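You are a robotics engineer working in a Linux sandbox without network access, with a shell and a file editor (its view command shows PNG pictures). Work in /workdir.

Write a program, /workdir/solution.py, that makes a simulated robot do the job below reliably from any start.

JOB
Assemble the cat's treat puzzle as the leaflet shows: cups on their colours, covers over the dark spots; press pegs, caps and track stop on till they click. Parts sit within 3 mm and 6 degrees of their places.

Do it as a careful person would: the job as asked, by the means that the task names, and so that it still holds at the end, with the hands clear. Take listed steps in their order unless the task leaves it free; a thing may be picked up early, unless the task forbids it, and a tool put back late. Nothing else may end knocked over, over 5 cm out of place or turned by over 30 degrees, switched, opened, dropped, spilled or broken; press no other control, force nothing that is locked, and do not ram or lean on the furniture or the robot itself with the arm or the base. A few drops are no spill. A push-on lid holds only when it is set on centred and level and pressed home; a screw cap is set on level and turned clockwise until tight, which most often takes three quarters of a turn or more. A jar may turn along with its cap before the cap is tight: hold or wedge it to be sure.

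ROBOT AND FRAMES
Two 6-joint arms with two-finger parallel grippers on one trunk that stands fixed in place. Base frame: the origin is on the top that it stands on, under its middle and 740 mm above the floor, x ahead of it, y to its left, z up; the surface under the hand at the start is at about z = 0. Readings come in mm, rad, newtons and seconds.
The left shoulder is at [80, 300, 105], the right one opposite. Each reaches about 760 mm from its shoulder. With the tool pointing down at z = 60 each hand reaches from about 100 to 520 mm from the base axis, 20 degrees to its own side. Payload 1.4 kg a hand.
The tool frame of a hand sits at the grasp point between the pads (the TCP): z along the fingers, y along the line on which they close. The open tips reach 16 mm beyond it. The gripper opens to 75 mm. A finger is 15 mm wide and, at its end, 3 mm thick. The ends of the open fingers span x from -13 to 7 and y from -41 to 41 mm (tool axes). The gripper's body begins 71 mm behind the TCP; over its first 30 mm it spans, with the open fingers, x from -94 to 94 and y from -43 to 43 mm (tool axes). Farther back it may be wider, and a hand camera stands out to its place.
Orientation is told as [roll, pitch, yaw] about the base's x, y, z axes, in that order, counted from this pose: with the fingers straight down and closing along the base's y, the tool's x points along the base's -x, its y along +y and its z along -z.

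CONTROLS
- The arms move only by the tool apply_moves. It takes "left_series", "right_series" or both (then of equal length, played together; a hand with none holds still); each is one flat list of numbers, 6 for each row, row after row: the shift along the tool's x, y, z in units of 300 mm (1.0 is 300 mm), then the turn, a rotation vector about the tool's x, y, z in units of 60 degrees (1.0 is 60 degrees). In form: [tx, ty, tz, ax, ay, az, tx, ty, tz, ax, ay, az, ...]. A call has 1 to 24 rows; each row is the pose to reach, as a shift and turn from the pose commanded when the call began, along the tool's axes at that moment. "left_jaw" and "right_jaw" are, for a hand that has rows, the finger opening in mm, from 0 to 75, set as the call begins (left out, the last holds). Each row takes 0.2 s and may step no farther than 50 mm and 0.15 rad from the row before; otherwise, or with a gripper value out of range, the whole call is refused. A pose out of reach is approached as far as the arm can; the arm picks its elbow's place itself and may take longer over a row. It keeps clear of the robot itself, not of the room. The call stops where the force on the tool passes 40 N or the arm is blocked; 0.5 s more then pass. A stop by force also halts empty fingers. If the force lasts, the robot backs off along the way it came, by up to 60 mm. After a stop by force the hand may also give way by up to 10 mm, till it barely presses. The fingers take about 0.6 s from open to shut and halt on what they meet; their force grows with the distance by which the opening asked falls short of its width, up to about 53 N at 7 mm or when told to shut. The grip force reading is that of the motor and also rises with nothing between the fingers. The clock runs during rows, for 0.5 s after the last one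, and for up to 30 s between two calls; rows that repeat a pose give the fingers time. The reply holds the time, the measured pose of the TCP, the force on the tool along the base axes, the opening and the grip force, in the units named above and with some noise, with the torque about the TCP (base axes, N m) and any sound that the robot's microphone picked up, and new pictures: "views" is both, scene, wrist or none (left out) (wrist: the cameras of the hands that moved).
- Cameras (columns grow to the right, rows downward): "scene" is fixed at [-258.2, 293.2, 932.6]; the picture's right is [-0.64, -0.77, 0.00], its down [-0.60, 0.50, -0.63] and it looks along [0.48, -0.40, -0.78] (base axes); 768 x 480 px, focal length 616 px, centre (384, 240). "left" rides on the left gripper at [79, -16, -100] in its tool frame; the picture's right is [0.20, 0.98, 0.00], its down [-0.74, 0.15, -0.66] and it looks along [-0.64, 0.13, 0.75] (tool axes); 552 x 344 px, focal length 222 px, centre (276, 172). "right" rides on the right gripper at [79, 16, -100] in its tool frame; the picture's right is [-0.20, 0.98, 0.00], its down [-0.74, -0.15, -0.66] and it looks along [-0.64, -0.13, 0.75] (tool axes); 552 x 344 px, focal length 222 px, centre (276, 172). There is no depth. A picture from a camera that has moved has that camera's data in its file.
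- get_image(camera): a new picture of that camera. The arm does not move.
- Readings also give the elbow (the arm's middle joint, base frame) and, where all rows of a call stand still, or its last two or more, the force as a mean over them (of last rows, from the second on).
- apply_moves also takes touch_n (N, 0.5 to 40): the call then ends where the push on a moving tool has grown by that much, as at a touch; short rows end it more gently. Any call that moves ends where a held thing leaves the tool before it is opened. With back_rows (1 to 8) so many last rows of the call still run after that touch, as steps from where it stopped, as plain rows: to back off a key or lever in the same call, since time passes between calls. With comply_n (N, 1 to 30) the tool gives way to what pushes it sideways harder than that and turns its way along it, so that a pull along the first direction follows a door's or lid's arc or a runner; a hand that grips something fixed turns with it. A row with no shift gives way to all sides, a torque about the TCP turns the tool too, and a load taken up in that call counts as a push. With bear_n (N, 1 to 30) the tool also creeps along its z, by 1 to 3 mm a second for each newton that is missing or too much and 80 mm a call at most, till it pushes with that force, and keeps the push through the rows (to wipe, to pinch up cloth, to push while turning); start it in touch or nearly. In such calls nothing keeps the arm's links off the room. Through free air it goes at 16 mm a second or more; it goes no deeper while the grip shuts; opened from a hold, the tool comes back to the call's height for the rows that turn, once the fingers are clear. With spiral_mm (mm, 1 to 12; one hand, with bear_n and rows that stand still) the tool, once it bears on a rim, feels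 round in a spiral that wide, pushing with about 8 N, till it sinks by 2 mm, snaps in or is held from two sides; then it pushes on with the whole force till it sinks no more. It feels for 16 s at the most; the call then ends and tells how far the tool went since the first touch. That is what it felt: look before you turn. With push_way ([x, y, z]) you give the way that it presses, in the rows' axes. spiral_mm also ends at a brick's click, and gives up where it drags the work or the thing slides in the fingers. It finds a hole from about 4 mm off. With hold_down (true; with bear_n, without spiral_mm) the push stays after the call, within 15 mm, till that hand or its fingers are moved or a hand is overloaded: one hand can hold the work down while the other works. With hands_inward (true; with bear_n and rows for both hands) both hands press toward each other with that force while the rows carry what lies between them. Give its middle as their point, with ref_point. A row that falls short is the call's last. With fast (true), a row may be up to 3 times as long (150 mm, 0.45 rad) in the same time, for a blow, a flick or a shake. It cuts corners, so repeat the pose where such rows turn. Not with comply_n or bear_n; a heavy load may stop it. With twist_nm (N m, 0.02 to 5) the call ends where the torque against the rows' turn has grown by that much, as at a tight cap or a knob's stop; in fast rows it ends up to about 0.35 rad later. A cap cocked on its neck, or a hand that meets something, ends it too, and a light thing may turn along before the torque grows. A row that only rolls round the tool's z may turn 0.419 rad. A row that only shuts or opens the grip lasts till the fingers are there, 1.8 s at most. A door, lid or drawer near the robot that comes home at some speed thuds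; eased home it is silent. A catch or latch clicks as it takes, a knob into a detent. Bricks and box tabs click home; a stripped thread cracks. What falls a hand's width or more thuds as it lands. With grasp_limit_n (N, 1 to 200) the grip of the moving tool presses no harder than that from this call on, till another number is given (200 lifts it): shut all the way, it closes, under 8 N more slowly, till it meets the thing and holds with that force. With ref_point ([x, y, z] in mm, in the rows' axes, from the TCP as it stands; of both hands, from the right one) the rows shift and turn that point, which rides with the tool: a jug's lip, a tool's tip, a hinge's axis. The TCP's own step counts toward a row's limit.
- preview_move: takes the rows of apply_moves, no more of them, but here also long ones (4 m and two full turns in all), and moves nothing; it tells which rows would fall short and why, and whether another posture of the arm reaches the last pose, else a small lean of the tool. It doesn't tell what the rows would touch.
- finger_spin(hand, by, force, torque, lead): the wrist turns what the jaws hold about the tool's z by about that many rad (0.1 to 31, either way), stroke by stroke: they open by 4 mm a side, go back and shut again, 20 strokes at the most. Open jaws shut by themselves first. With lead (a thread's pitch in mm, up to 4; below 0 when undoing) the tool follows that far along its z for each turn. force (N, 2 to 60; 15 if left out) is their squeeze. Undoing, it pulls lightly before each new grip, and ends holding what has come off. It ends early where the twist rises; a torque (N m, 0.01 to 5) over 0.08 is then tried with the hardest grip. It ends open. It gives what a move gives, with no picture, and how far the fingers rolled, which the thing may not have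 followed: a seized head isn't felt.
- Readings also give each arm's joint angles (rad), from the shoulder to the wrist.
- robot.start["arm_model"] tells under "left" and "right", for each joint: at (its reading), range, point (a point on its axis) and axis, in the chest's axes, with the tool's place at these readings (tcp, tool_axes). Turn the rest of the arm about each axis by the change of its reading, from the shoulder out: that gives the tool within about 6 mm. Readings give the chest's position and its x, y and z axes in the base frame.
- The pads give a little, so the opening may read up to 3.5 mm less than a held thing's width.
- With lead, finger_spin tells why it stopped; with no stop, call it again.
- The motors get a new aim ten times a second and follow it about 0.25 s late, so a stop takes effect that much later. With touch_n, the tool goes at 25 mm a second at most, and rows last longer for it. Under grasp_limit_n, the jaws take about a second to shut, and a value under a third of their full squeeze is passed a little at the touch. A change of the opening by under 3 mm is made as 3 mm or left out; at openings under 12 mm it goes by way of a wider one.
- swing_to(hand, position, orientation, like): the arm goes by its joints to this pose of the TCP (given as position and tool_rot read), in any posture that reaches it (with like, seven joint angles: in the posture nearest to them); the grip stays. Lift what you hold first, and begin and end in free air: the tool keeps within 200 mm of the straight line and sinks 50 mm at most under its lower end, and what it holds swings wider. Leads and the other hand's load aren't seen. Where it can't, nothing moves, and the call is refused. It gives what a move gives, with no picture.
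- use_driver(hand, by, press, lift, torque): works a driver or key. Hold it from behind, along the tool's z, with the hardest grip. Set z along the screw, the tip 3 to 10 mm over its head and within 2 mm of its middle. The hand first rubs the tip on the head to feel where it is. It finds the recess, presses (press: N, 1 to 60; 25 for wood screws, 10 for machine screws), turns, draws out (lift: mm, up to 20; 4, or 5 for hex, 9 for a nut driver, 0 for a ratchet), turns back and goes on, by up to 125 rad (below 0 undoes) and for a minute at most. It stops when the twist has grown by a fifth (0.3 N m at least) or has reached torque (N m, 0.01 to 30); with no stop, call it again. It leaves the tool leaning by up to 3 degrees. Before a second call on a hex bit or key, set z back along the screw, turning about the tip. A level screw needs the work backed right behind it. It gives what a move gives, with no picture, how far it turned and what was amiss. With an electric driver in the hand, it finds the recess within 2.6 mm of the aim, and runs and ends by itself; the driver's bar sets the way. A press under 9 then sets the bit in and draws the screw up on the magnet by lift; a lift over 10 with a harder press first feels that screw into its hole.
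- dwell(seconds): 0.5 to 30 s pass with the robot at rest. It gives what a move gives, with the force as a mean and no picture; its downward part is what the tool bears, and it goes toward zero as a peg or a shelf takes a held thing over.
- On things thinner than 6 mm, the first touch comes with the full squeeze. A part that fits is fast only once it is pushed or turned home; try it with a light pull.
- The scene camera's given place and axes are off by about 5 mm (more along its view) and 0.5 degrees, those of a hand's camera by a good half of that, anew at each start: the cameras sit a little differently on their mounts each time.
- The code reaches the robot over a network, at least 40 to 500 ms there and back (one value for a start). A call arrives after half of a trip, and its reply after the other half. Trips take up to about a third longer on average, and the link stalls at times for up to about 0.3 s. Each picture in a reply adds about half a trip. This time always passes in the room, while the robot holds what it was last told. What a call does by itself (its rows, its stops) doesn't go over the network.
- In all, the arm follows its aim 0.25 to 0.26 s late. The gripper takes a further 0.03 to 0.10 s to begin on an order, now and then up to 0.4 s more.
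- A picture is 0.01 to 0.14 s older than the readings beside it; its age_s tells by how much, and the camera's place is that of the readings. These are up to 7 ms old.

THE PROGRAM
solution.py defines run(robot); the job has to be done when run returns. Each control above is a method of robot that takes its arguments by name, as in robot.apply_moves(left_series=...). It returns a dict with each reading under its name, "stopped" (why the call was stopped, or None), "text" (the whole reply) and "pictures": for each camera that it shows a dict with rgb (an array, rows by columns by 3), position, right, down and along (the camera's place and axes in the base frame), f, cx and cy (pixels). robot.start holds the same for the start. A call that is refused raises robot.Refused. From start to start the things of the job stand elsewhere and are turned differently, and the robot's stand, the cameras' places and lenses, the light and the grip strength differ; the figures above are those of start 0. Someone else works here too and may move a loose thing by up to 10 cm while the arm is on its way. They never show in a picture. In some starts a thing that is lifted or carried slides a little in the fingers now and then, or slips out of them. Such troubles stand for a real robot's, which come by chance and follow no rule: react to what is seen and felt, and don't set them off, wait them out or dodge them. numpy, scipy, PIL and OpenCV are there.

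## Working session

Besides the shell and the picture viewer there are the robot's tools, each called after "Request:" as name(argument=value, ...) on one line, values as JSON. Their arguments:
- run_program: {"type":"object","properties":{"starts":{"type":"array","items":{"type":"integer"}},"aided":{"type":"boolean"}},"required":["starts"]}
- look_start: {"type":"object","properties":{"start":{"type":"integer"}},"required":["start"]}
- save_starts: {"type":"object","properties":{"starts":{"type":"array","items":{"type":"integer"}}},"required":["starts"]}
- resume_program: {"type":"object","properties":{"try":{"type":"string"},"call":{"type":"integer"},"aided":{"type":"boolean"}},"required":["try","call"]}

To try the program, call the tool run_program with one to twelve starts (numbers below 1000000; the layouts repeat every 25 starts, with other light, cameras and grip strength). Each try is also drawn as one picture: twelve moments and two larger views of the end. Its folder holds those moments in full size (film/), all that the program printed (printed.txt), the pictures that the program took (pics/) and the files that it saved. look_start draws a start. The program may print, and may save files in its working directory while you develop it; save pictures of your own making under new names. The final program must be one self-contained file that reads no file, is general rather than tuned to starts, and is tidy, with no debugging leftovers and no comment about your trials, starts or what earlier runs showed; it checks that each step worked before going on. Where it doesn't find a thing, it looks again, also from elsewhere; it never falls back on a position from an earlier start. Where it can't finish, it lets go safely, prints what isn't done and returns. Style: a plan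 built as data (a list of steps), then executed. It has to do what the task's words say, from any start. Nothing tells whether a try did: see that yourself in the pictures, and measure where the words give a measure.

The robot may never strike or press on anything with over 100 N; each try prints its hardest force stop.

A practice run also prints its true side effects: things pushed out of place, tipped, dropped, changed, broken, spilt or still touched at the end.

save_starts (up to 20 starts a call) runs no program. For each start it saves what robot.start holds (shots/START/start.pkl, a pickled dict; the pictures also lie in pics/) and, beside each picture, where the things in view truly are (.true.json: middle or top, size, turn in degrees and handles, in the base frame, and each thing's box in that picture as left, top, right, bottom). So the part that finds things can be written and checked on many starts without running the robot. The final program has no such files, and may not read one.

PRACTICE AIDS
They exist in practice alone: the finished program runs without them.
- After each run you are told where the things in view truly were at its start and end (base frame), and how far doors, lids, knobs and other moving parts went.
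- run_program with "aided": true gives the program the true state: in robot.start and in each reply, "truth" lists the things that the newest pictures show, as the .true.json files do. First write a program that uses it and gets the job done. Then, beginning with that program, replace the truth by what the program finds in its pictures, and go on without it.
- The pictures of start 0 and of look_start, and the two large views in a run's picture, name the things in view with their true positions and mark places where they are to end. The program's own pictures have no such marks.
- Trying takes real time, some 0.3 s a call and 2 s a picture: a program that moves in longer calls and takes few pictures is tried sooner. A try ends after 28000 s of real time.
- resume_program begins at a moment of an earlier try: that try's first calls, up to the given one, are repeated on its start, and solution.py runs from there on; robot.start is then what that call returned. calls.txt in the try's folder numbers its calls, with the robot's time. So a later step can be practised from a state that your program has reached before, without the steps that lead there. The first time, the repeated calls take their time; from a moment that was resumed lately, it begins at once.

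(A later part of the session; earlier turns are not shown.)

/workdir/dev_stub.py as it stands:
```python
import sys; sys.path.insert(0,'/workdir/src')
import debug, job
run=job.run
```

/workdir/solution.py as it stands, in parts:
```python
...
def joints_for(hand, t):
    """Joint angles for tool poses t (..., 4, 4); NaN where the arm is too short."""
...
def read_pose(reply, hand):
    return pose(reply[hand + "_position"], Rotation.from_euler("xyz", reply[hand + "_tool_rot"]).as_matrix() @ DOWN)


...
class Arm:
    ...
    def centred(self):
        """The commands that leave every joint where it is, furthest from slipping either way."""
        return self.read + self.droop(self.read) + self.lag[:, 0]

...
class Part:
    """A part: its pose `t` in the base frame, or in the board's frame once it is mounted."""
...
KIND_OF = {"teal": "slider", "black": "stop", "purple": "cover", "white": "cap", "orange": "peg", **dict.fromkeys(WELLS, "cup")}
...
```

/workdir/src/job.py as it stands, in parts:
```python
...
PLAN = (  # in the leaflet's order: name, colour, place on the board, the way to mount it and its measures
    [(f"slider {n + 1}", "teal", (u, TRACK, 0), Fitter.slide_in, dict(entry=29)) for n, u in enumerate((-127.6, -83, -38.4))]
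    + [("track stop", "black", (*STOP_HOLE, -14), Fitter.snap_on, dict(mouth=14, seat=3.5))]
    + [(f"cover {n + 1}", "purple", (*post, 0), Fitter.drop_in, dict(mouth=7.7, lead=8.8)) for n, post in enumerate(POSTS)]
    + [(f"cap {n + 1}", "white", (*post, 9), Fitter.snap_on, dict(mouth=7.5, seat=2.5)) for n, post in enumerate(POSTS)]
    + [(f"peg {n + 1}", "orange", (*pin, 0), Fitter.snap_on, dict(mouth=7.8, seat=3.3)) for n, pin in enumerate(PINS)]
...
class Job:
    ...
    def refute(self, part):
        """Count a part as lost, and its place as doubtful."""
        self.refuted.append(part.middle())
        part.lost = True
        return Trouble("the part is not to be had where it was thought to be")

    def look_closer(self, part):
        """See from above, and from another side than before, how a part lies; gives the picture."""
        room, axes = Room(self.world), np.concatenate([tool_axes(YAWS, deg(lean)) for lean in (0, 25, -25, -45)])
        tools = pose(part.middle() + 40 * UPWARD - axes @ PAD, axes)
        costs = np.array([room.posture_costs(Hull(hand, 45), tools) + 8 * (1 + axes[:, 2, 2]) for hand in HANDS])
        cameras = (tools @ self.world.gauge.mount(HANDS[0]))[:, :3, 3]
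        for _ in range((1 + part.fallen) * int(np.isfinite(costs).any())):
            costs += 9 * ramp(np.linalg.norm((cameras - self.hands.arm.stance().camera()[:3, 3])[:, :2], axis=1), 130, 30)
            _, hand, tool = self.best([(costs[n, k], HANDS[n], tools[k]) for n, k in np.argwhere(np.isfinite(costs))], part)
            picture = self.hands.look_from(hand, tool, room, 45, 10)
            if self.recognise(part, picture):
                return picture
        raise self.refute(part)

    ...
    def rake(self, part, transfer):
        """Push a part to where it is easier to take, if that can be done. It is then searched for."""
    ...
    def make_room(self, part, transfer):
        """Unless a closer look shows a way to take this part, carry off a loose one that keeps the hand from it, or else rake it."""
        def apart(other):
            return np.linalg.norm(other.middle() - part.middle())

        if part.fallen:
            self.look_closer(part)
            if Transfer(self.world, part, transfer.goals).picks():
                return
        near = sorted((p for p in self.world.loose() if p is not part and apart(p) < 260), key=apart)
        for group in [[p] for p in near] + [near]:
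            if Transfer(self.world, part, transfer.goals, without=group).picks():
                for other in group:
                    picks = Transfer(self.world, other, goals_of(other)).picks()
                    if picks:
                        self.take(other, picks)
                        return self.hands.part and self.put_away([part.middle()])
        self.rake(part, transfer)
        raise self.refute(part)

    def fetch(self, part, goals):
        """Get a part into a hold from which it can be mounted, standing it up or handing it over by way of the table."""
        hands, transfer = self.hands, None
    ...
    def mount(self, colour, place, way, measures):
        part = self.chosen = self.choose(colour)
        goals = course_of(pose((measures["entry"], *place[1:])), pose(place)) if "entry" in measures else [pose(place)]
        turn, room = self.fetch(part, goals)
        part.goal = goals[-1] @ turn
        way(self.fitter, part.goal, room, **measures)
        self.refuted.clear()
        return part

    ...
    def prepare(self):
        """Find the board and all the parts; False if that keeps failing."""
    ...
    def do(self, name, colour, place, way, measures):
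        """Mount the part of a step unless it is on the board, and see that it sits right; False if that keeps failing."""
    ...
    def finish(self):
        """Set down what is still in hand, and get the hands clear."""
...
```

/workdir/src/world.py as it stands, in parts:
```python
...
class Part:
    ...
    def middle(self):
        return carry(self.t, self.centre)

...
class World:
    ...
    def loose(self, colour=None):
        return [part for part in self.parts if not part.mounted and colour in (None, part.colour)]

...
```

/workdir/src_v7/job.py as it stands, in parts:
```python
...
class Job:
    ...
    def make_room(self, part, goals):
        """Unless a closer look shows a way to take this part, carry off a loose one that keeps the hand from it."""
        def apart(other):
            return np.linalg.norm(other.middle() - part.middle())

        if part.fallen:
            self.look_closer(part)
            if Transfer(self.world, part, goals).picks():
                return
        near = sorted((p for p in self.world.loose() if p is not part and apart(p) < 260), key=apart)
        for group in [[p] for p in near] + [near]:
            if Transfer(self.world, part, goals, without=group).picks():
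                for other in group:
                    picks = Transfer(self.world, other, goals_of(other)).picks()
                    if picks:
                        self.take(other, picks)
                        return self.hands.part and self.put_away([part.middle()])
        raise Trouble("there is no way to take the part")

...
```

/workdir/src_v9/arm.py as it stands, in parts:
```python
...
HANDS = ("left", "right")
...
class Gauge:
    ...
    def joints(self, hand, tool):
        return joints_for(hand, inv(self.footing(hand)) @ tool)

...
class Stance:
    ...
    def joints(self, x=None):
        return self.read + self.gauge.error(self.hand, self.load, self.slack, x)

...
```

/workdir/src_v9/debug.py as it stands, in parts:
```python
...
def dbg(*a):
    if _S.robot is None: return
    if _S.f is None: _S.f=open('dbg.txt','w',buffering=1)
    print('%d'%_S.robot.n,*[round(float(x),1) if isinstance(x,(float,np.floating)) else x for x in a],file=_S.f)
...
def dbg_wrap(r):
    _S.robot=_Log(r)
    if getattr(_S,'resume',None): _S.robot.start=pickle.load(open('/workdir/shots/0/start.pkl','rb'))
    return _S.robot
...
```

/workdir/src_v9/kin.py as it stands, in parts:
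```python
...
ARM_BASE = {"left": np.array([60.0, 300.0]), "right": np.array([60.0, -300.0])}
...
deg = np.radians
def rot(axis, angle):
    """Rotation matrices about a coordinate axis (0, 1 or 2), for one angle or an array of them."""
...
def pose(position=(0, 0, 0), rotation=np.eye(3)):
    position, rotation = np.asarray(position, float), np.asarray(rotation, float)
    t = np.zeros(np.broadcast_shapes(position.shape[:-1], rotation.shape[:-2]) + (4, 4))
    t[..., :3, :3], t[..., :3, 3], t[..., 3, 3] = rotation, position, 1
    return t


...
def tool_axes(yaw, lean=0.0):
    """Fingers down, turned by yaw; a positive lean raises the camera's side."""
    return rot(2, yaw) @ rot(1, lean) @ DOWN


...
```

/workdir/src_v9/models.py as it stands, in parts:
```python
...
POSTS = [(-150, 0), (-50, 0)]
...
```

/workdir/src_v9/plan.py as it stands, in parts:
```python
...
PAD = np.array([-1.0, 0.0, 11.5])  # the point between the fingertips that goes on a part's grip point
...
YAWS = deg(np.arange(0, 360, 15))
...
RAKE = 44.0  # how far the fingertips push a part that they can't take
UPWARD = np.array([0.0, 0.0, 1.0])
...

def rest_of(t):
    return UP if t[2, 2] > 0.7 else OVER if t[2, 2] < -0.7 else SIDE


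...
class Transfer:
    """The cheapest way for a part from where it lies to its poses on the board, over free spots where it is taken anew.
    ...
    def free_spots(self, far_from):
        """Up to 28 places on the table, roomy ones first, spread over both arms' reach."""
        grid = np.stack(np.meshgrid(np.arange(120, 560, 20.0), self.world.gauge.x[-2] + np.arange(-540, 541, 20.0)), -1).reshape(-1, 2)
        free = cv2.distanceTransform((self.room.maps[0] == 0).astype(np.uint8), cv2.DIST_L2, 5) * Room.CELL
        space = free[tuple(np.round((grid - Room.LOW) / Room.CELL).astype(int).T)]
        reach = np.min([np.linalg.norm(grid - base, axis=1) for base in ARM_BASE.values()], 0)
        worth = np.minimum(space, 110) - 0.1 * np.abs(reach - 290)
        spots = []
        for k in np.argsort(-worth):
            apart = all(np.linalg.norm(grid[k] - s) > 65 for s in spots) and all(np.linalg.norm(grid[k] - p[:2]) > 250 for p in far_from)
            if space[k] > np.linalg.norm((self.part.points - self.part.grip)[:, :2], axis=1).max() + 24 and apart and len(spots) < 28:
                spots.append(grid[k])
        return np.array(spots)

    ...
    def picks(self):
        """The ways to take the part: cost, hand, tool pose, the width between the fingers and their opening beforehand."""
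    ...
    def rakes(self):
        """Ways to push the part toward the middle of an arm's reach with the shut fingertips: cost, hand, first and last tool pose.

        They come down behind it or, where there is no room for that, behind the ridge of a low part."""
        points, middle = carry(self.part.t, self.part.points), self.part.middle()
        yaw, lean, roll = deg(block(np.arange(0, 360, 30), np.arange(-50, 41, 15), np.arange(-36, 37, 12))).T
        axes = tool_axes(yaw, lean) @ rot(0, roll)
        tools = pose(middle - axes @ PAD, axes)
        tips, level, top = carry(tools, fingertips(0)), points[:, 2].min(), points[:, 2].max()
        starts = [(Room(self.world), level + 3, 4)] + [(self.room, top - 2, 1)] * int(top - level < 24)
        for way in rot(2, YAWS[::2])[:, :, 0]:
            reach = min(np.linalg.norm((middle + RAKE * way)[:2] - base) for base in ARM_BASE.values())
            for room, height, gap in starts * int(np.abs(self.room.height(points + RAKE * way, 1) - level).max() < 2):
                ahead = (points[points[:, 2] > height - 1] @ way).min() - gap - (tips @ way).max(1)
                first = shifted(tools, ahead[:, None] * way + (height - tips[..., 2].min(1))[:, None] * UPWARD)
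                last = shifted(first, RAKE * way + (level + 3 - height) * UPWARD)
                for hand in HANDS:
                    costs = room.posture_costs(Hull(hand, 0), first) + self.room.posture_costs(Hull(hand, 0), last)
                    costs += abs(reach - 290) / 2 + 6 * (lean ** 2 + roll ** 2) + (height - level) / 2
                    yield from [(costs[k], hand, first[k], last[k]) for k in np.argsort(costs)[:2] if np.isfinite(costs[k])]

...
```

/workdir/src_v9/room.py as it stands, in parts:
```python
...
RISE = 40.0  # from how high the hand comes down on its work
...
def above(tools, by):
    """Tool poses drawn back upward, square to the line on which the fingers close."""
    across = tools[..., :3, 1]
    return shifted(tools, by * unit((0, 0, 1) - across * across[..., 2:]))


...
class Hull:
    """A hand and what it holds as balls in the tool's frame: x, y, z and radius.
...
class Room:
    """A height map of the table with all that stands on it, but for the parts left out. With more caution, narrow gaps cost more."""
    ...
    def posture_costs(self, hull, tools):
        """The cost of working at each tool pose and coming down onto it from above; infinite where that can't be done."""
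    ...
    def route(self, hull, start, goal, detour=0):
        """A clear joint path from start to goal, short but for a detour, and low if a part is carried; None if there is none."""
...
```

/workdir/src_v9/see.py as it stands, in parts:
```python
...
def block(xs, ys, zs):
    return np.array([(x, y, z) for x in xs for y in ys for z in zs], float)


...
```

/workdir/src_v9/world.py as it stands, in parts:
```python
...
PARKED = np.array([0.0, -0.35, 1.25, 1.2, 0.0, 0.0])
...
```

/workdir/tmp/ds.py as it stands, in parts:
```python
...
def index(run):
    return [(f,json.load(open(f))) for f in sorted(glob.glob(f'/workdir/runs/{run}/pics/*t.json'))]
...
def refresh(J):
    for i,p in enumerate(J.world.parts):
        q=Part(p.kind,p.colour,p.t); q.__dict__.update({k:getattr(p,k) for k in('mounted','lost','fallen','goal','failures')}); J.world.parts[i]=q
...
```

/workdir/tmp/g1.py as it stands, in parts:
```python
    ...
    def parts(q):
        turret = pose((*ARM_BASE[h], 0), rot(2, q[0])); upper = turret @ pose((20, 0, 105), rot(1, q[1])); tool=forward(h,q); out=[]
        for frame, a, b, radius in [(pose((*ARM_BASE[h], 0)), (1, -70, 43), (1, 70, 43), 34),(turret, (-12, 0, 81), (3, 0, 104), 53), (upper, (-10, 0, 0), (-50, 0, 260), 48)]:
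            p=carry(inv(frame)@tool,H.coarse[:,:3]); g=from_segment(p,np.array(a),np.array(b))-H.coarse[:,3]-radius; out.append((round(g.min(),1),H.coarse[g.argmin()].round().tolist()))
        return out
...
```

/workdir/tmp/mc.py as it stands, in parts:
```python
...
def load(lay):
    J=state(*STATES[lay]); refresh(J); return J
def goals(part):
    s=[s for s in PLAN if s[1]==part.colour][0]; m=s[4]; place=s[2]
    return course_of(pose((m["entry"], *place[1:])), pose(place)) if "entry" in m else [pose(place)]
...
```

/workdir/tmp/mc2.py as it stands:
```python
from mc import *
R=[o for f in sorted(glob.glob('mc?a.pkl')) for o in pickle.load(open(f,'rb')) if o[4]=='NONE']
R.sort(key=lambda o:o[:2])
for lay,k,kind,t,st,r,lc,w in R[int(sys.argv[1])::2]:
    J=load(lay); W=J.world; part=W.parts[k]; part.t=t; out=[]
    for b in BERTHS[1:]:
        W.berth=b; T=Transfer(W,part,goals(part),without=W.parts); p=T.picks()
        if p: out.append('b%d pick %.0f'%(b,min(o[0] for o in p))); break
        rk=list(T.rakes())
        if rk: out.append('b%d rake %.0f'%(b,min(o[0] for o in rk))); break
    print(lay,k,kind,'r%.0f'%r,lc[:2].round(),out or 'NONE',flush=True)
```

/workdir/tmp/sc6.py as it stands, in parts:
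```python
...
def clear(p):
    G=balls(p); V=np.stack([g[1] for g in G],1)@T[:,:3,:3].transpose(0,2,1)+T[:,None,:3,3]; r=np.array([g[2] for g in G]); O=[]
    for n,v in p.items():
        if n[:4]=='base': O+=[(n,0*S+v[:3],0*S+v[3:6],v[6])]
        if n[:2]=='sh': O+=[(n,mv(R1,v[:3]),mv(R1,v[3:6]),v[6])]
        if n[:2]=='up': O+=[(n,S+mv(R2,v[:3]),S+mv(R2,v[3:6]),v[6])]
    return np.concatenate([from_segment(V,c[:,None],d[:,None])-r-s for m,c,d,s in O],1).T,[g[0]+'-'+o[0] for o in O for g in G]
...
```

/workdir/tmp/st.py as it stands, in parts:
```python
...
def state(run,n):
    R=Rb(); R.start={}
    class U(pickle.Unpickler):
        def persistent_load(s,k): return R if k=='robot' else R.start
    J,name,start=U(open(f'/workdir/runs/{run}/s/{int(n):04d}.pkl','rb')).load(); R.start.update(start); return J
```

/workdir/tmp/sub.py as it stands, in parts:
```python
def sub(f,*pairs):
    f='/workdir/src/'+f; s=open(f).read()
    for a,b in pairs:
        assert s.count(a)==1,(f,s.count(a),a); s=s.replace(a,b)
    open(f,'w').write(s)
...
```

```bash
cd /workdir/tmp; sleep 120; cat mc2.txt | tail -3; pgrep -f mc.py; sed -i 's/J=state(\*STATES\[lay\]); refresh(J); return J/J=state(*STATES[lay]); refresh(J); J.world.berth=22; return J/' mc.py; (python mc2.py 0 > m0.txt 2>&1 &); timeout 440 python mc2.py 1 > m1.txt 2>&1; sleep 10; sort -n m0.txt m1.txt
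```

```text
20 {'easy': 0.535, 'pick': 0.454, 'rake': 0.005, 'NONE': 0.005} 193s
22 {'easy': 0.558, 'pick': 0.442, 'rake': 0.0, 'NONE': 0.0} 102s
24 {'easy': 0.475, 'pick': 0.523, 'rake': 0.002, 'NONE': 0.0} 78s
0 9 peg r474 [-22.  -9.] ['b13 pick 67']
0 9 peg r481 [-17.   0.] ['b13 rake 100']
0 9 peg r481 [-17.  -1.] ['b13 rake 100']
1 11 peg r517 [-16. 190.] ['b13 rake 110']
1 16 stop r477 [-24. -95.] ['b13 pick 65']
3 0 cup r573 [ 87. 241.] ['b13 pick 42']
3 0 cup r640 [154. 241.] NONE
4 8 peg r464 [ -23. -179.] ['b13 pick 66']
4 8 peg r504 [-21. -54.] ['b13 pick 68']
4 9 peg r488 [-22. -95.] ['b13 pick 67']
5 17 cap r59 [-377.  413.] NONE
6 10 peg r507 [   9. -230.] ['b13 pick 67']
6 16 stop r458 [ -25. -153.] ['b13 pick 66']
6 16 stop r459 [ -22. -130.] ['b13 pick 66']
8 11 peg r479 [-21. -78.] ['b13 pick 68']
8 11 peg r497 [ -22. -131.] ['b13 pick 67']
8 18 cap r474 [-22. 189.] ['b13 pick 39']
8 18 cap r475 [-17. 173.] ['b13 rake 90']
8 18 cap r583 [ 77. 238.] ['b13 rake 142']
8 3 cup r632 [122. 259.] NONE
8 3 cup r641 [132. 257.] ['b13 pick 51']
8 3 cup r686 [161. 308.] NONE
8 3 cup r688 [180. 263.] NONE
8 3 cup r701 [148. 377.] NONE
8 3 cup r704 [163. 351.] NONE
8 3 cup r704 [170. 335.] NONE
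8 3 cup r709 [184. 314.] NONE
8 3 cup r710 [191. 299.] NONE
8 3 cup r712 [165. 368.] NONE
8 3 cup r712 [197. 288.] NONE
8 3 cup r718 [199. 299.] NONE
8 3 cup r723 [182. 356.] NONE
9 15 peg r498 [  35. -228.] ['b4 pick 67']
9 15 peg r614 [ 152. -239.] ['b13 rake 162']
10 9 peg r501 [-19. 127.] ['b13 rake 96']
10 9 peg r519 [-21. 173.] ['b13 pick 65']
11 17 cap r57 [-454.   10.] NONE
11 17 cap r74 [-455.   65.] NONE
12 18 cap r519 [-18.  19.] ['b13 rake 110']
12 18 cap r568 [-23. 147.] ['b13 pick 19']
12 18 cap r575 [-18. 153.] ['b13 pick 43']
12 18 cap r575 [-19. 154.] ['b13 pick 40']
12 18 cap r577 [-18. 156.] ['b13 rake 136']
12 9 peg r494 [ -19. -187.] ['b13 rake 95']
13 11 peg r65 [-348. -212.] NONE
13 11 peg r73 [-340. -197.] NONE
13 11 peg r74 [-344. -177.] NONE
13 11 peg r82 [-331. -204.] NONE
13 11 peg r98 [-314. -205.] NONE
13 14 peg r70 [-343. -204.] NONE
15 9 peg r486 [-21.  61.] ['b13 pick 68']
17 9 peg r484 [-19.   7.] ['b13 rake 88']
20 14 peg r58 [-410.   43.] NONE
20 14 peg r61 [-410.   25.] NONE
20 16 stop r706 [  74. -412.] NONE
21 17 cap r498 [-18.  81.] ['b13 rake 103']
21 17 cap r511 [-18. 128.] ['b13 rake 103']
21 17 cap r518 [-18. 149.] ['b13 pick 40']
21 7 cover r627 [ 55. 252.] ['b4 pick 54']
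21 7 cover r657 [ 76. 278.] ['b4 pick 53']
21 7 cover r659 [ 78. 277.] ['b4 rake 221']
21 9 peg r483 [-19. -15.] ['b13 pick 67']
23 16 stop r707 [ 165. -401.] NONE
23 16 stop r721 [ 143. -470.] NONE
23 16 stop r722 [ 176. -412.] NONE
23 16 stop r732 [ 143. -490.] NONE
```

```bash
cd /workdir/tmp; cat > far2.py <<'EOF'
from mc import *
J=state('035_start121',180); refresh(J); W=J.world
part=W.loose('purple')[0]
G=[pose((*POSTS[1],0))]
part.t=pose((642,543,0),rot(2,deg(33)))@pose((-23,0,0))
for b in BERTHS:
    W.berth=b
    T=Transfer(W,part,G); p=T.picks(); r=list(T.rakes())
    print(b,len(p),min([o[0] for o in p],default=None),len(r),min([o[0] for o in r],default=None))
    room, axes = Room(W), np.concatenate([tool_axes(YAWS, deg(lean)) for lean in (0, 25, -25, -45)])
    for back in (0,60,120):
        tools = pose(part.middle() + 40 * UPWARD - axes @ (PAD+(0,0,back)), axes)
        costs = np.array([room.posture_costs(Hull(hand, 45), tools) + 8 * (1 + axes[:, 2, 2]) for hand in HANDS])
        print('  looks',back,np.isfinite(costs).sum(),costs.min())
    for o in sorted(p,key=lambda o:o[0])[:4]:
        tool=o[2]; q=W.gauge.joints(o[1],above(tool,RISE)); path=room.route(Hull(o[1],o[4]),PARKED,q)
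        print('   %.0f'%o[0],o[1],np.degrees(np.arcsin(tool[2,:2])),'q',np.degrees(W.gauge.joints(o[1],tool)),'route',None if path is None else len(path))
EOF
python far2.py
```

```text
22 0 None 0 None
  looks 0 0 inf
  looks 60 2 4.487911287018797
  looks 120 4 2.3431457505076194
13 0 None 2 199.6690829163606
  looks 0 0 inf
  looks 60 2 2.5772890076487327
  looks 120 4 2.3431457505076194
4 1 24.02253690613641 4 199.6690829163606
  looks 0 0 inf
  looks 60 3 2.3431457505076194
  looks 120 4 2.3431457505076194
   24 left [-53.   0.] q [ 26.7  59.8  53.9  17.2 -18.3  15.4] route 67
```

```bash
cd /workdir/tmp; python - <<'EOF'
from sub import *
sub('job.py',
('''        room, axes = Room(self.world), np.concatenate([tool_axes(YAWS, deg(lean)) for lean in (0, 25, -25, -45)])
        tools = pose(part.middle() + 40 * UPWARD - axes @ PAD, axes)
        costs = np.array([room.posture_costs(Hull(hand, 45), tools) + 8 * (1 + axes[:, 2, 2]) for hand in HANDS])
''','''        room, (yaw, lean, back) = Room(self.world), block(YAWS, deg([0, 25, -25, -45]), (0, 60, 120)).T
        axes = tool_axes(yaw, lean)
        tools = pose(part.middle() + 40 * UPWARD - axes @ PAD - back[:, None] * axes[:, :, 2], axes)
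        costs = np.array([room.posture_costs(Hull(hand, 45), tools) + 8 * (1 + axes[:, 2, 2]) + back / 3 for hand in HANDS])
'''),
('''        """Unless a closer look shows a way to take this part, carry off a loose one that keeps the hand from it, or else rake it."""
''','''        """Unless a closer look shows a way to take this part, carry off a loose one that keeps the hand from it.

        Failing that, rake it, or let the hand come nearer to the leaflet."""
'''),
('''        self.rake(part, transfer)
        raise self.refute(part)
''','''        self.rake(part, transfer)
        self.world.berth = BERTHS[(BERTHS.index(self.world.berth) + 1) % len(BERTHS)]
        if self.world.berth == BERTHS[0]:
            raise self.refute(part)
'''),
('''        part.goal = goals[-1] @ turn
        way(self.fitter, part.goal, room, **measures)
        self.refuted.clear()
''','''        part.goal = goals[-1] @ turn
        way(self.fitter, part.goal, room, **measures)
        self.refuted, self.world.berth = [], BERTHS[0]
'''))
sub('plan.py',
('''        for way in rot(2, YAWS[::2])[:, :, 0]:
            reach = min(np.linalg.norm((middle + RAKE * way)[:2] - base) for base in ARM_BASE.values())
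            for room, height, gap in starts * int(np.abs(self.room.height(points + RAKE * way, 1) - level).max() < 2):
''','''        for way in rot(2, YAWS[::2])[:, :, 0]:
            reach = reach_to(middle + RAKE * way)
            smooth = np.abs(self.room.height(points + RAKE * way, 1) - level).max() < 2
            for room, height, gap in starts * int(smooth and reach < max(reach_to(middle), 580)):
'''),
('''        reach = np.min([np.linalg.norm(grid - base, axis=1) for base in ARM_BASE.values()], 0)
        worth = np.minimum(space, 110) - 0.1 * np.abs(reach - 290)
''','''        worth = np.minimum(space, 110) - 0.1 * np.abs(reach_to(grid) - 290)
'''),
('''def rest_of(t):''','''def reach_to(places):
    """How far places lie from the foot of the nearer arm."""
    return np.min([np.linalg.norm(places[..., :2] - base, axis=-1) for base in ARM_BASE.values()], 0)


def rest_of(t):'''))
EOF
python far2.py; grep -n "def block" -A4 ../src/*.py; grep -n "refuted" ../src/*.py
```

```text
22 0 None 0 None
  looks 0 0 inf
  looks 60 2 4.487911287018797
  looks 120 4 2.3431457505076194
13 0 None 0 None
  looks 0 0 inf
  looks 60 2 2.5772890076487327
  looks 120 4 2.3431457505076194
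4 1 24.02253690613641 0 None
  looks 0 0 inf
  looks 60 3 2.3431457505076194
  looks 120 4 2.3431457505076194
   24 left [-53.   0.] q [ 26.7  59.8  53.9  17.2 -18.3  15.4] route 67
../src/see.py:110:def block(xs, ys, zs):
../src/see.py-111-    return np.array([(x, y, z) for x in xs for y in ys for z in zs], float)
../src/see.py-112-
../src/see.py-113-
../src/see.py-114-def in_front(points, depth, near=25):
../src/job.py:25:        self.refuted, self.chosen, self.retake = [], None, False
../src/job.py:36:        found = self.survey.search(colour, lost.middle() if lost else self.world.gauge.board()[:3, 3], self.refuted)
../src/job.py:39:            self.refuted.clear()
../src/job.py:98:        self.refuted.append(part.middle())
../src/job.py:210:        self.refuted, self.world.berth = [], BERTHS[0]
../src/survey.py:139:    def search(self, colour, near, refuted):
../src/survey.py:148:            doubts = sum(np.linalg.norm(middle - place) < 14 for place in refuted) + 2 * (bare.height(middle, 0) > middle[2] + 4)
```

```bash
cd /workdir
cp dev_stub.py solution.py; cd tmp; cat fin.py; cat meas.py | head -50; cat ../tmp/d.sh
```

```text
"fin.py RUN-prefix: last true errors of each goal (aided runs)"
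from cl import *
from job import PLAN,Part,KIND_OF
import glob,re
for d in sorted(glob.glob('/workdir/runs/'+sys.argv[1]+'*')):
    run=d.split('/')[-1]; C=calls(run); B=None; last={}
    for n,c in C.items():
        T=c['o'].get('truth') or []
        for t in T:
            if 'board' in t['name']: B=pose((*t['centre'][:2],30),rot(2,deg(t['yaw']))); by=t['yaw']
        for name,col,place,_,_ in PLAN:
            k=KIND_OF[col]; P=Part(k,col); g=np.add(place,(23*(k=='cover'),0,P.length/2))
            for t in T:
                if k in t['name'] and B is not None:
                    e=carry(inv(B),t['centre'])-g
                    if np.linalg.norm(e[:2])<15: last[name]=(e,(t['yaw']-by+90)%180-90 if not P.round else t['tilt'])
    out=[]
    for name,(e,a) in last.items():
        if np.linalg.norm(e[:2])>1.9 or abs(e[2])>1.2 or abs(a)>2.5: out.append(f'{name} {e} {a}')
    s=open(d+'/dbg.txt').read()
    print(run,len(last),'calls',len(C),'aimed',s.count('aimed'),'troubles',s.count('TROUBLE'),'|',' ; '.join(out))
import sys; sys.path.insert(0,'/workdir/src')
from job import *
# start: board x,y,yaw ; then kind,x,y,z,yaw
D={58:"304 277 -91|cup 371 423 38|cup 369 362 38|cup 369 302 38|cup 368 242 38|slider 242 405 46 -91|slider 241 360 46 -90|slider 240 315 46 90|cover 304 304 43 -91|cover 306 404 43 -91|stop 240 267 37|cap 305 327 48|cap 306 427 48|peg 335 154 49|peg 357 190 49|peg 314 191 49",
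59:"285 -73 -90|cup 349 73 38|cup 349 13 38|cup 349 -48 38|cup 349 -108 38|slider 221 12 46 89|slider 222 -33 46 -91|slider 221 55 46 -91|cover 285 -46 43 -90|cover 285 53 43 -91|stop 221 -83 37|cap 285 -23 48|cap 286 77 48|peg 296 -159 49|peg 316 -195 49|peg 295 -232 49",
60:"325 -200 -90|cup 389 -53 38|cup 389 -114 38|cup 389 -175 38|cup 388 -234 38|slider 261 -117 46 -89|slider 260 -73 46 -90|slider 260 -161 46 90|cover 325 -172 43 -90|cover 325 -73 43 -90|stop 261 -210 37|cap 325 -150 48|cap 325 -50 48|peg 336 -358 49|peg 315 -322 49|peg 399 -322 49",
61:"325 200 -90|cup 389 345 38|cup 390 287 38|cup 388 227 38|cup 390 166 38|slider 262 328 46 90|slider 261 238 46 90|slider 261 283 46 -88|cover 324 227 43 -90|cover 325 328 43 -90|stop 261 190 37|cap 325 350 48|cap 325 250 48|peg 315 78 49|peg 336 114 49|peg 378 42 49",
62:"337 -207 88|cup 266 -350 38|cup 270 -291 38|cup 271 -230 38|cup 274 -170 38|slider 396 -338 46 88|slider 398 -248 46 88|slider 398 -293 46 -92|cover 336 -233 43 87|cover 331 -333 43 88|stop 401 -199 37|cap 335 -257 48|cap 331 -357 48|peg 291 -46 49|peg 288 -119 49|peg 268 -82 49",
63:"286 -167 -89|cup 349 -20 38|cup 349 -81 38|cup 349 -140 38|cup 350 -200 38|slider 222 -130 46 91|slider 220 -40 46 -89|slider 221 -86 46 91|cover 286 -140 43 -89|cover 286 -41 43 -89|stop 222 -179 37|cap 285 -17 48|cap 285 -117 48|peg 340 -253 49|peg 361 -289 49|peg 298 -253 49",
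64:"325 100 -90|cup 390 247 38|cup 390 186 38|cup 389 127 38|cup 389 66 38|slider 262 228 46 -89|slider 262 184 46 90|slider 262 138 46 90|cover 326 127 43 -90|cover 325 227 43 -90|stop 261 90 37|cap 325 250 48|cap 325 150 48|peg 357 -22 49|peg 379 -58 49|peg 336 15 49",
65:"324 195 -84|cup 372 348 38|cup 378 288 38|cup 385 228 38|cup 391 169 38|slider 256 226 46 -83|slider 252 271 46 -83|slider 247 315 46 -83|cover 321 222 43 -83|cover 310 321 43 -84|stop 261 178 37|cap 307 344 48|cap 318 245 48|peg 394 44 49|peg 353 39 49|peg 344 111 49",
66:"325 -149 -88|cup 383 0 38|cup 386 -60 38|cup 389 -120 38|cup 391 -180 38|slider 260 -114 46 -88|slider 258 -68 46 92|cover 325 -122 43 -88|cover 320 -22 43 -87|stop 262 -162 37|cap 323 -99 48|peg 340 -234 49|peg 343 -307 49|peg 321 -271 49|peg 385 -305 49|peg 362 -269 49",
67:"325 -200 -90|cup 388 -55 38|cup 389 -113 38|cup 389 -174 38|cup 389 -234 38|slider 262 -161 46 90|slider 261 -72 46 -90|slider 261 -117 46 90|cover 325 -74 43 -90|cover 325 -173 43 -90|stop 261 -210 37|cap 325 -50 48|cap 325 -150 48|peg 378 -358 49|peg 357 -322 49|peg 336 -358 49",
68:"325 -298 -88|cup 383 -149 38|cup 385 -209 38|cup 388 -269 38|slider 255 -173 46 -88|slider 259 -263 46 -87|slider 257 -217 46 92|cover 323 -271 43 -88|cover 319 -171 43 -88|cap 318 -148 48|cap 322 -248 48|peg 362 -419 49|peg 404 -417 49|peg 320 -421 49|peg 342 -456 49|peg 384 -454 49",
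69:"190 -14 100|cup 153 -170 38|cup 142 -110 38|cup 131 -52 38|cup 122 7 38|slider 275 -128 46 100|slider 268 -84 46 100|slider 259 -41 46 -80|cover 195 -41 43 101|stop 251 8 37|cap 199 -63 48|peg 95 93 49|peg 123 61 49|peg 110 132 49|peg 151 140 49|peg 137 100 49"}
G={}
for name,col,place,_,_ in PLAN:
    k=KIND_OF[col]; G.setdefault(k,[]).append(np.add(place,(23*(k=='cover'),0,KINDS[k][2]/2)))
for s,d in D.items():
    b,*P=d.split('|'); x,y,w=map(float,b.split()); B=pose((x,y,30),rot(2,deg(w))); E={}; A=0
    for p in P:
        k,*v=p.split(); v=list(map(float,v)); e=min((carry(inv(B),v[:3])-g for g in G[k]),key=np.linalg.norm); E.setdefault(k,[]).append(e)
        if len(v)>3: A=max(A,abs((v[3]-w+90)%180-90))
    print(s,' '.join('%s %.1f'%(k,max(map(np.linalg.norm,e))) for k,e in E.items()),'| turn',A,'| slider u',[round(float(e[0]),1) for e in E['slider']])
#!/bin/bash
# d.sh RUN a b [exclude-regex]
awk -v a=$2 -v b=$3 '$1>=a && $1<=b' /workdir/runs/$1/dbg.txt | grep -v "${4:-XXXX}" | sed 's/\[ */[/g; s/  */ /g; s/ \]/]/g; s/np.float64//g' | cut -c1-${W:-150}
```

Request:
run_program(starts=[71,76,77,78,79,80], aided=true)

```text
start 71: the program ran to its end; ended at 1351 s after 666 calls; force stops 0; side effects: none; picture: runs/044_start71/film.png
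truly, at the start (base frame, mm): puzzle board middle [322.0, 307.0, 23.0], turned -90.0 degrees; red treat cup middle [80.0, 700.0, 22.0], turned -46.0 degrees; yellow treat cup middle [269.0, 563.0, 22.0], turned -78.0 degrees; green treat cup middle [452.0, 694.0, 22.0], turned -134.0 degrees; blue treat cup middle [68.0, 535.0, 22.0], turned 131.0 degrees; teal slider middle [128.0, -92.0, 16.0], turned 59.0 degrees; teal slider middle [220.0, -5.0, 16.0], turned -88.0 degrees; swivel cover middle [580.0, 552.0, 13.0], turned 49.0 degrees; swivel cover middle [175.0, 549.0, 13.0], turned -135.0 degrees; track stop middle [491.0, 330.0, 10.0], turned -164.0 degrees; pivot cap middle [140.0, 374.0, 9.0], turned -92.0 degrees; pivot cap middle [497.0, 432.0, 9.0], turned -8.0 degrees; orange peg middle [269.0, -112.0, 8.0], turned 121.0 degrees; orange peg middle [478.0, 238.0, 8.0], turned -91.0 degrees; orange peg middle [177.0, 266.0, 8.0], turned -62.0 degrees; orange peg middle [335.0, -72.0, 8.0], turned -31.0 degrees
truly, at the end (base frame, mm): puzzle board middle [322.0, 308.0, 23.0], turned -90.0 degrees; red treat cup middle [386.0, 454.0, 38.0], turned -120.0 degrees; yellow treat cup middle [386.0, 395.0, 38.0], turned -168.0 degrees; green treat cup middle [386.0, 334.0, 38.0], turned 104.0 degrees; blue treat cup middle [385.0, 274.0, 38.0], turned 43.0 degrees; teal slider middle [258.0, 345.0, 46.0], turned -90.0 degrees; teal slider middle [258.0, 391.0, 46.0], turned 91.0 degrees; teal slider middle [257.0, 435.0, 46.0], turned -89.0 degrees; swivel cover middle [322.0, 335.0, 43.0], turned -90.0 degrees; swivel cover middle [322.0, 435.0, 43.0], turned -90.0 degrees; track stop middle [258.0, 297.0, 37.0], turned -100.0 degrees; pivot cap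 middle [322.0, 458.0, 48.0], turned 102.0 degrees; pivot cap middle [322.0, 358.0, 48.0], turned -5.0 degrees; orange peg middle [312.0, 185.0, 49.0], turned -33.0 degrees; orange peg middle [375.0, 149.0, 49.0], turned 115.0 degrees; orange peg middle [354.0, 186.0, 49.0], turned 8.0 degrees
track stop: the part found no way in
cap 2: the part is not to be had where it was thought to be
the puzzle is assembled

start 76: the program ran to its end; ended at 1244 s after 599 calls; force stops 0; side effects: none; picture: runs/044_start76/film.png
truly, at the start (base frame, mm): puzzle board middle [325.0, 0.0, 23.0], turned -90.0 degrees; red treat cup middle [306.0, 478.0, 22.0], turned -130.0 degrees; yellow treat cup middle [496.0, 470.0, 22.0], turned -162.0 degrees; green treat cup middle [246.0, 364.0, 22.0], turned 15.0 degrees; blue treat cup middle [74.0, 108.0, 22.0], turned 90.0 degrees; teal slider middle [160.0, 114.0, 16.0], turned 89.0 degrees; teal slider middle [344.0, -317.0, 16.0], turned -108.0 degrees; teal slider middle [437.0, -446.0, 16.0], turned 18.0 degrees; swivel cover middle [557.0, 205.0, 13.0], turned 88.0 degrees; swivel cover middle [217.0, 251.0, 13.0], turned 151.0 degrees; track stop middle [447.0, -231.0, 10.0], turned -58.0 degrees; pivot cap middle [399.0, 435.0, 9.0], turned -130.0 degrees; pivot cap middle [609.0, 297.0, 9.0], turned 67.0 degrees; orange peg middle [188.0, -27.0, 8.0], turned -168.0 degrees; orange peg middle [206.0, -276.0, 8.0], turned -75.0 degrees; orange peg middle [466.0, -343.0, 8.0], turned 9.0 degrees
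truly, at the end (base frame, mm): puzzle board middle [325.0, 0.0, 23.0], turned -90.0 degrees; red treat cup middle [389.0, 147.0, 38.0], turned 138.0 degrees; yellow treat cup middle [388.0, 85.0, 38.0], turned 164.0 degrees; green treat cup middle [388.0, 27.0, 38.0], turned 78.0 degrees; blue treat cup middle [389.0, -33.0, 38.0], turned 9.0 degrees; teal slider middle [261.0, 127.0, 46.0], turned -90.0 degrees; teal slider middle [262.0, 83.0, 46.0], turned 89.0 degrees; teal slider middle [261.0, 39.0, 46.0], turned -91.0 degrees; swivel cover middle [324.0, 27.0, 43.0], turned -90.0 degrees; swivel cover middle [325.0, 127.0, 43.0], turned -90.0 degrees; track stop middle [261.0, -11.0, 37.0], turned 68.0 degrees; pivot cap middle [325.0, 50.0, 48.0], turned 141.0 degrees; pivot cap middle [325.0, 150.0, 48.0], turned -127.0 degrees; orange peg middle [357.0, -122.0, 49.0], turned 60.0 degrees; orange peg middle [336.0, -86.0, 49.0], turned -59.0 degrees; orange peg middle [378.0, -86.0, 49.0], turned -36.0 degrees
slider 2: the part is not to be had where it was thought to be
yellow cup: the part has shifted in the fingers
yellow cup: the part has shifted in the fingers
the puzzle is assembled

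start 77: the program ran to its end; ended at 1330 s after 637 calls; force stops 0; side effects: none; picture: runs/044_start77/film.png
truly, at the start (base frame, mm): puzzle board middle [229.0, 298.0, 23.0], turned -91.0 degrees; red treat cup middle [88.0, 526.0, 22.0], turned -35.0 degrees; yellow treat cup middle [280.0, 805.0, 22.0], turned 69.0 degrees; green treat cup middle [335.0, 541.0, 22.0], turned 3.0 degrees; blue treat cup middle [138.0, 718.0, 22.0], turned 88.0 degrees; teal slider middle [173.0, -72.0, 16.0], turned -44.0 degrees; teal slider middle [391.0, 109.0, 16.0], turned -75.0 degrees; teal slider middle [411.0, -100.0, 16.0], turned 11.0 degrees; swivel cover middle [367.0, 616.0, 13.0], turned -172.0 degrees; swivel cover middle [432.0, 537.0, 13.0], turned -60.0 degrees; track stop middle [295.0, 10.0, 10.0], turned -59.0 degrees; pivot cap middle [287.0, 729.0, 9.0], turned -173.0 degrees; pivot cap middle [237.0, 689.0, 9.0], turned 18.0 degrees; orange peg middle [389.0, 29.0, 8.0], turned -85.0 degrees; orange peg middle [263.0, 76.0, 8.0], turned 49.0 degrees; orange peg middle [223.0, 20.0, 8.0], turned 46.0 degrees
truly, at the end (base frame, mm): puzzle board middle [229.0, 298.0, 23.0], turned -91.0 degrees; red treat cup middle [294.0, 443.0, 38.0], turned -112.0 degrees; yellow treat cup middle [294.0, 384.0, 38.0], turned -52.0 degrees; green treat cup middle [293.0, 323.0, 38.0], turned -76.0 degrees; blue treat cup middle [292.0, 263.0, 38.0], turned -35.0 degrees; teal slider middle [166.0, 382.0, 46.0], turned -90.0 degrees; teal slider middle [165.0, 337.0, 46.0], turned 89.0 degrees; swivel cover middle [230.0, 324.0, 43.0], turned -92.0 degrees; swivel cover middle [231.0, 425.0, 43.0], turned -90.0 degrees; track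 stop middle [165.0, 288.0, 37.0], turned -74.0 degrees; pivot cap middle [230.0, 348.0, 48.0], turned 141.0 degrees; pivot cap middle [231.0, 448.0, 48.0], turned -43.0 degrees; orange peg middle [281.0, 211.0, 49.0], turned 15.0 degrees; orange peg middle [280.0, 138.0, 49.0], turned 82.0 degrees; orange peg middle [301.0, 175.0, 49.0], turned -129.0 degrees; orange peg middle [239.0, 212.0, 49.0], turned -101.0 degrees
the puzzle is assembled

start 78: the program ran to its end; ended at 1430 s after 685 calls; force stops 0; side effects: none; picture: runs/044_start78/film.png
truly, at the start (base frame, mm): puzzle board middle [311.0, 198.0, 23.0], turned -91.0 degrees; red treat cup middle [635.0, 428.0, 22.0], turned 63.0 degrees; yellow treat cup middle [435.0, 611.0, 22.0], turned 20.0 degrees; green treat cup middle [300.0, 501.0, 22.0], turned -60.0 degrees; blue treat cup middle [457.0, 273.0, 22.0], turned -173.0 degrees; teal slider middle [483.0, 99.0, 16.0], turned 134.0 degrees; teal slider middle [411.0, -163.0, 16.0], turned -179.0 degrees; teal slider middle [279.0, -104.0, 16.0], turned -10.0 degrees; swivel cover middle [368.0, 720.0, 13.0], turned 89.0 degrees; track stop middle [231.0, -270.0, 10.0], turned -68.0 degrees; pivot cap middle [352.0, 438.0, 9.0], turned -104.0 degrees; pivot cap middle [269.0, 561.0, 9.0], turned 64.0 degrees; orange peg middle [539.0, -141.0, 8.0], turned 24.0 degrees; orange peg middle [539.0, -236.0, 8.0], turned -156.0 degrees; orange peg middle [451.0, -73.0, 8.0], turned -133.0 degrees; orange peg middle [316.0, -268.0, 8.0], turned 173.0 degrees
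truly, at the end (base frame, mm): puzzle board middle [311.0, 198.0, 23.0], turned -91.0 degrees; red treat cup middle [378.0, 342.0, 38.0], turned -108.0 degrees; yellow treat cup middle [376.0, 283.0, 38.0], turned -76.0 degrees; green treat cup middle [376.0, 223.0, 38.0], turned -152.0 degrees; blue treat cup middle [375.0, 164.0, 38.0], turned 159.0 degrees; teal slider middle [249.0, 326.0, 46.0], turned 89.0 degrees; teal slider middle [247.0, 238.0, 46.0], turned 89.0 degrees; teal slider middle [249.0, 282.0, 46.0], turned -91.0 degrees; swivel cover middle [311.0, 225.0, 43.0], turned -91.0 degrees; swivel cover middle [313.0, 325.0, 43.0], turned -92.0 degrees; track stop middle [247.0, 189.0, 37.0], turned -55.0 degrees; pivot cap middle [314.0, 348.0, 48.0], turned 164.0 degrees; pivot cap middle [312.0, 248.0, 48.0], turned -102.0 degrees; orange peg middle [363.0, 112.0, 49.0], turned 124.0 degrees; orange peg middle [319.0, 40.0, 49.0], turned -176.0 degrees; orange peg middle [383.0, 75.0, 49.0], turned -13.0 degrees
slider 1: the part has shifted in the fingers
slider 3: the part is not to be had where it was thought to be
peg 3: the part slipped out
the puzzle is assembled

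start 79: the program ran to its end; ended at 1244 s after 620 calls; force stops 0; side effects: none; picture: runs/044_start79/film.png
truly, at the start (base frame, mm): puzzle board middle [325.0, -150.0, 23.0], turned -90.0 degrees; red treat cup middle [294.0, 278.0, 22.0], turned -138.0 degrees; yellow treat cup middle [153.0, 109.0, 22.0], turned -93.0 degrees; green treat cup middle [120.0, -66.0, 22.0], turned 151.0 degrees; blue treat cup middle [308.0, 118.0, 22.0], turned -138.0 degrees; teal slider middle [407.0, -597.0, 16.0], turned -147.0 degrees; teal slider middle [317.0, -566.0, 16.0], turned -1.0 degrees; teal slider middle [354.0, -453.0, 16.0], turned 111.0 degrees; swivel cover middle [401.0, 216.0, 13.0], turned -179.0 degrees; swivel cover middle [453.0, 313.0, 13.0], turned 81.0 degrees; track stop middle [182.0, -302.0, 10.0], turned 100.0 degrees; pivot cap middle [389.0, 116.0, 9.0], turned 81.0 degrees; pivot cap middle [365.0, 273.0, 9.0], turned -47.0 degrees; orange peg middle [435.0, -459.0, 8.0], turned -5.0 degrees; orange peg middle [176.0, -442.0, 8.0], turned 69.0 degrees; orange peg middle [399.0, -370.0, 8.0], turned -34.0 degrees
truly, at the end (base frame, mm): puzzle board middle [325.0, -150.0, 23.0], turned -90.0 degrees; red treat cup middle [388.0, -5.0, 38.0], turned -60.0 degrees; yellow treat cup middle [388.0, -64.0, 38.0], turned 23.0 degrees; blue treat cup middle [390.0, -183.0, 38.0], turned -123.0 degrees; teal slider middle [262.0, -67.0, 46.0], turned 91.0 degrees; teal slider middle [262.0, -23.0, 46.0], turned -90.0 degrees; swivel cover middle [326.0, -23.0, 43.0], turned -90.0 degrees; pivot cap middle [325.0, 0.0, 48.0], turned 125.0 degrees; orange peg middle [315.0, -272.0, 49.0], turned 45.0 degrees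; orange peg middle [378.0, -309.0, 49.0], turned 76.0 degrees; orange peg middle [357.0, -272.0, 49.0], turned 69.0 degrees; orange peg middle [336.0, -309.0, 49.0], turned 91.0 degrees
the puzzle is assembled

start 80: the program ran to its end; ended at 1225 s after 577 calls; force stops 0; side effects: none; picture: runs/044_start80/film.png
truly, at the start (base frame, mm): puzzle board middle [349.0, -5.0, 23.0], turned -89.0 degrees; red treat cup middle [232.0, 266.0, 22.0], turned -165.0 degrees; yellow treat cup middle [182.0, 39.0, 22.0], turned -58.0 degrees; green treat cup middle [276.0, 365.0, 22.0], turned 131.0 degrees; blue treat cup middle [326.0, 230.0, 22.0], turned -97.0 degrees; teal slider middle [165.0, -72.0, 16.0], turned 144.0 degrees; teal slider middle [173.0, -314.0, 16.0], turned -2.0 degrees; swivel cover middle [448.0, 226.0, 13.0], turned -174.0 degrees; track stop middle [302.0, -532.0, 10.0], turned -20.0 degrees; pivot cap middle [405.0, 473.0, 9.0], turned -56.0 degrees; orange peg middle [71.0, -158.0, 8.0], turned 54.0 degrees; orange peg middle [312.0, -261.0, 8.0], turned 19.0 degrees; orange peg middle [372.0, -264.0, 8.0], turned -142.0 degrees; orange peg middle [201.0, -164.0, 8.0], turned 34.0 degrees; orange peg middle [310.0, -450.0, 8.0], turned -135.0 degrees; orange peg middle [420.0, -395.0, 8.0], turned -158.0 degrees
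truly, at the end (base frame, mm): puzzle board middle [349.0, -5.0, 23.0], turned -89.0 degrees; red treat cup middle [411.0, 142.0, 38.0], turned -120.0 degrees; yellow treat cup middle [411.0, 81.0, 38.0], turned 19.0 degrees; green treat cup middle [412.0, 22.0, 38.0], turned -151.0 degrees; blue treat cup middle [413.0, -39.0, 38.0], turned -154.0 degrees; teal slider middle [284.0, 77.0, 46.0], turned -90.0 degrees; teal slider middle [284.0, 123.0, 46.0], turned -90.0 degrees; teal slider middle [285.0, 32.0, 46.0], turned 90.0 degrees; swivel cover middle [349.0, 21.0, 43.0], turned -89.0 degrees; swivel cover middle [348.0, 121.0, 43.0], turned -89.0 degrees; track stop middle [285.0, -17.0, 37.0], turned -51.0 degrees; pivot cap middle [349.0, 45.0, 48.0], turned -26.0 degrees; pivot cap middle [348.0, 145.0, 48.0], turned 127.0 degrees; orange peg middle [340.0, -127.0, 49.0], turned 104.0 degrees; orange peg middle [403.0, -90.0, 49.0], turned -71.0 degrees; orange peg middle [424.0, -127.0, 49.0], turned 106.0 degrees
track stop: the part is not to be had where it was thought to be
the puzzle is assembled
```

Request:
save_starts(starts=[71])

```text
shots/71: start.pkl, pics/000_scene.true.json, pics/000_right.true.json, pics/000_left.true.json
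```

```bash
cd /workdir; sed -n 170,215p runs/043_start71/calls.txt | cut -c1-110; cd tmp; python fin.py 044; grep -a "TROUBLE" ../runs/044_start71/dbg.txt; sed -n 1,60p ../src/arm.py | grep -n "start" ; grep -n "class Arm" -A22 ../src/arm.py
```

```text
170 394.9 s apply_moves
171 397.3 s apply_moves
172 398.5 s apply_moves
173 403.8 s apply_moves
174 410.2 s apply_moves
175 411.9 s apply_moves
176 414.6 s apply_moves
177 415.8 s apply_moves
178 421.9 s apply_moves
179 423.4 s apply_moves
180 426.2 s apply_moves
181 429.3 s apply_moves
182 435.7 s apply_moves
183 440.5 s apply_moves
184 445.9 s apply_moves
185 451.9 s apply_moves
186 452.9 s apply_moves
187 458.7 s apply_moves
188 459.7 s apply_moves
189 465.5 s apply_moves
190 467.5 s apply_moves
191 473.4 s apply_moves
192 478.3 s apply_moves
193 479.1 s swing_to
194 482.7 s apply_moves
195 487.1 s apply_moves
196 490.8 s apply_moves
197 494.1 s apply_moves
198 498.5 s apply_moves
199 502.6 s apply_moves
200 508.3 s apply_moves
201 511.3 s apply_moves
202 517.3 s apply_moves
203 519.6 s apply_moves
204 521.7 s apply_moves
205 524.9 s apply_moves
206 530.7 s apply_moves
207 532.7 s apply_moves
208 538.6 s apply_moves
209 539.4 s swing_to
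210 543.6 s apply_moves
211 549.5 s apply_moves
212 551.9 s apply_moves
213 557.8 s apply_moves
214 559.2 s apply_moves
215 565.1 s apply_moves
044_start71 16 calls 666 aimed 25 troubles 2 | 
044_start76 17 calls 599 aimed 19 troubles 3 | 
044_start77 17 calls 637 aimed 18 troubles 0 | 
044_start78 19 calls 685 aimed 18 troubles 3 | 
044_start79 17 calls 620 aimed 21 troubles 0 | 
044_start80 18 calls 577 aimed 17 troubles 1 | slider 1 [-1.5  1.2  0. ] -1.0 ; peg 2 [-5.4  0.3 60.5] 1
183 TROUBLE the part found no way in
271 TROUBLE the part is not to be had where it was thought to be
41:    def __init__(self, start):
42:        self.mounts = {hand: inv(read_pose(start, hand)) @ Picture(start["pictures"][hand]).place for hand in HANDS}
156:class Arm:
157-    """One arm, moved along paths of true joint angles; makes up for sag, friction and backlash."""
158-
159-    def __init__(self, robot, hand, gauge):
160-        self.robot, self.hand, self.gauge = robot, hand, gauge
161-        self.read = joints_for(hand, read_pose(robot.start, hand))
162-        self.slack = np.zeros(6)
163-        self.aim = self.read + self.droop(self.read)
164-        self.lag = np.c_[np.zeros(6), STICTION]
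165-        self.lag_cov = np.tile(np.diag([0.004, 0.002]) ** 2, (6, 1, 1))
166-        self.opening = self.jaw = robot.start[hand + "_opening"]
167-        self.reply, self.halted, self.synced = robot.start, False, False
168-        self.wrist_trail, self.clicks = np.array([0.004, 0.006]), 0
169-
170-    def droop(self, q):
171-        return droop_under(gravity(self.hand, q))
172-
173-    @property
174-    def q(self):
175-        return self.stance().joints()
176-
177-    @property
178-    def tool(self):
```

```bash
cd /workdir; cat > far_stub.py <<'EOF'
import sys; sys.path.insert(0,'/workdir/src')
import debug, job, pickle
from job import *
def run(robot):
    reply=robot.start
    R=debug.dbg_wrap(robot); R.start=pickle.load(open('/workdir/shots/71/start.pkl','rb'))
    J=Job(R)
    for h,a in J.world.arms.items():
        a.read=joints_for(h,read_pose(reply,h)); a.synced=False; a.reply=dict(reply,pictures={}); a.aim=a.centred(); a.opening=a.jaw=reply[h+'_opening']
    J.hands.arm=max(J.world.arms.values(),key=lambda a:np.abs(a.read-PARKED).sum())
    J.prepare()
    W=J.world
    W.parts=[p for p in W.parts if not (p.kind in('slider','stop','cover') and p.worth<1 )]
    for name,col,place,_,_ in PLAN[:5]:
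        p=Part(KIND_OF[col],col,pose(place)); p.goal=pose(place); p.mounted=True; W.parts.append(p)
    c=W.loose('purple'); dbg('covers',[p.middle() for p in c])
    c[0].t=pose((580,552,0),rot(2,deg(49)))@pose((-23,0,0))
    print(J.do(*PLAN[5])); J.finish()
EOF
cp far_stub.py solution.py
```

```text
(no output)
```

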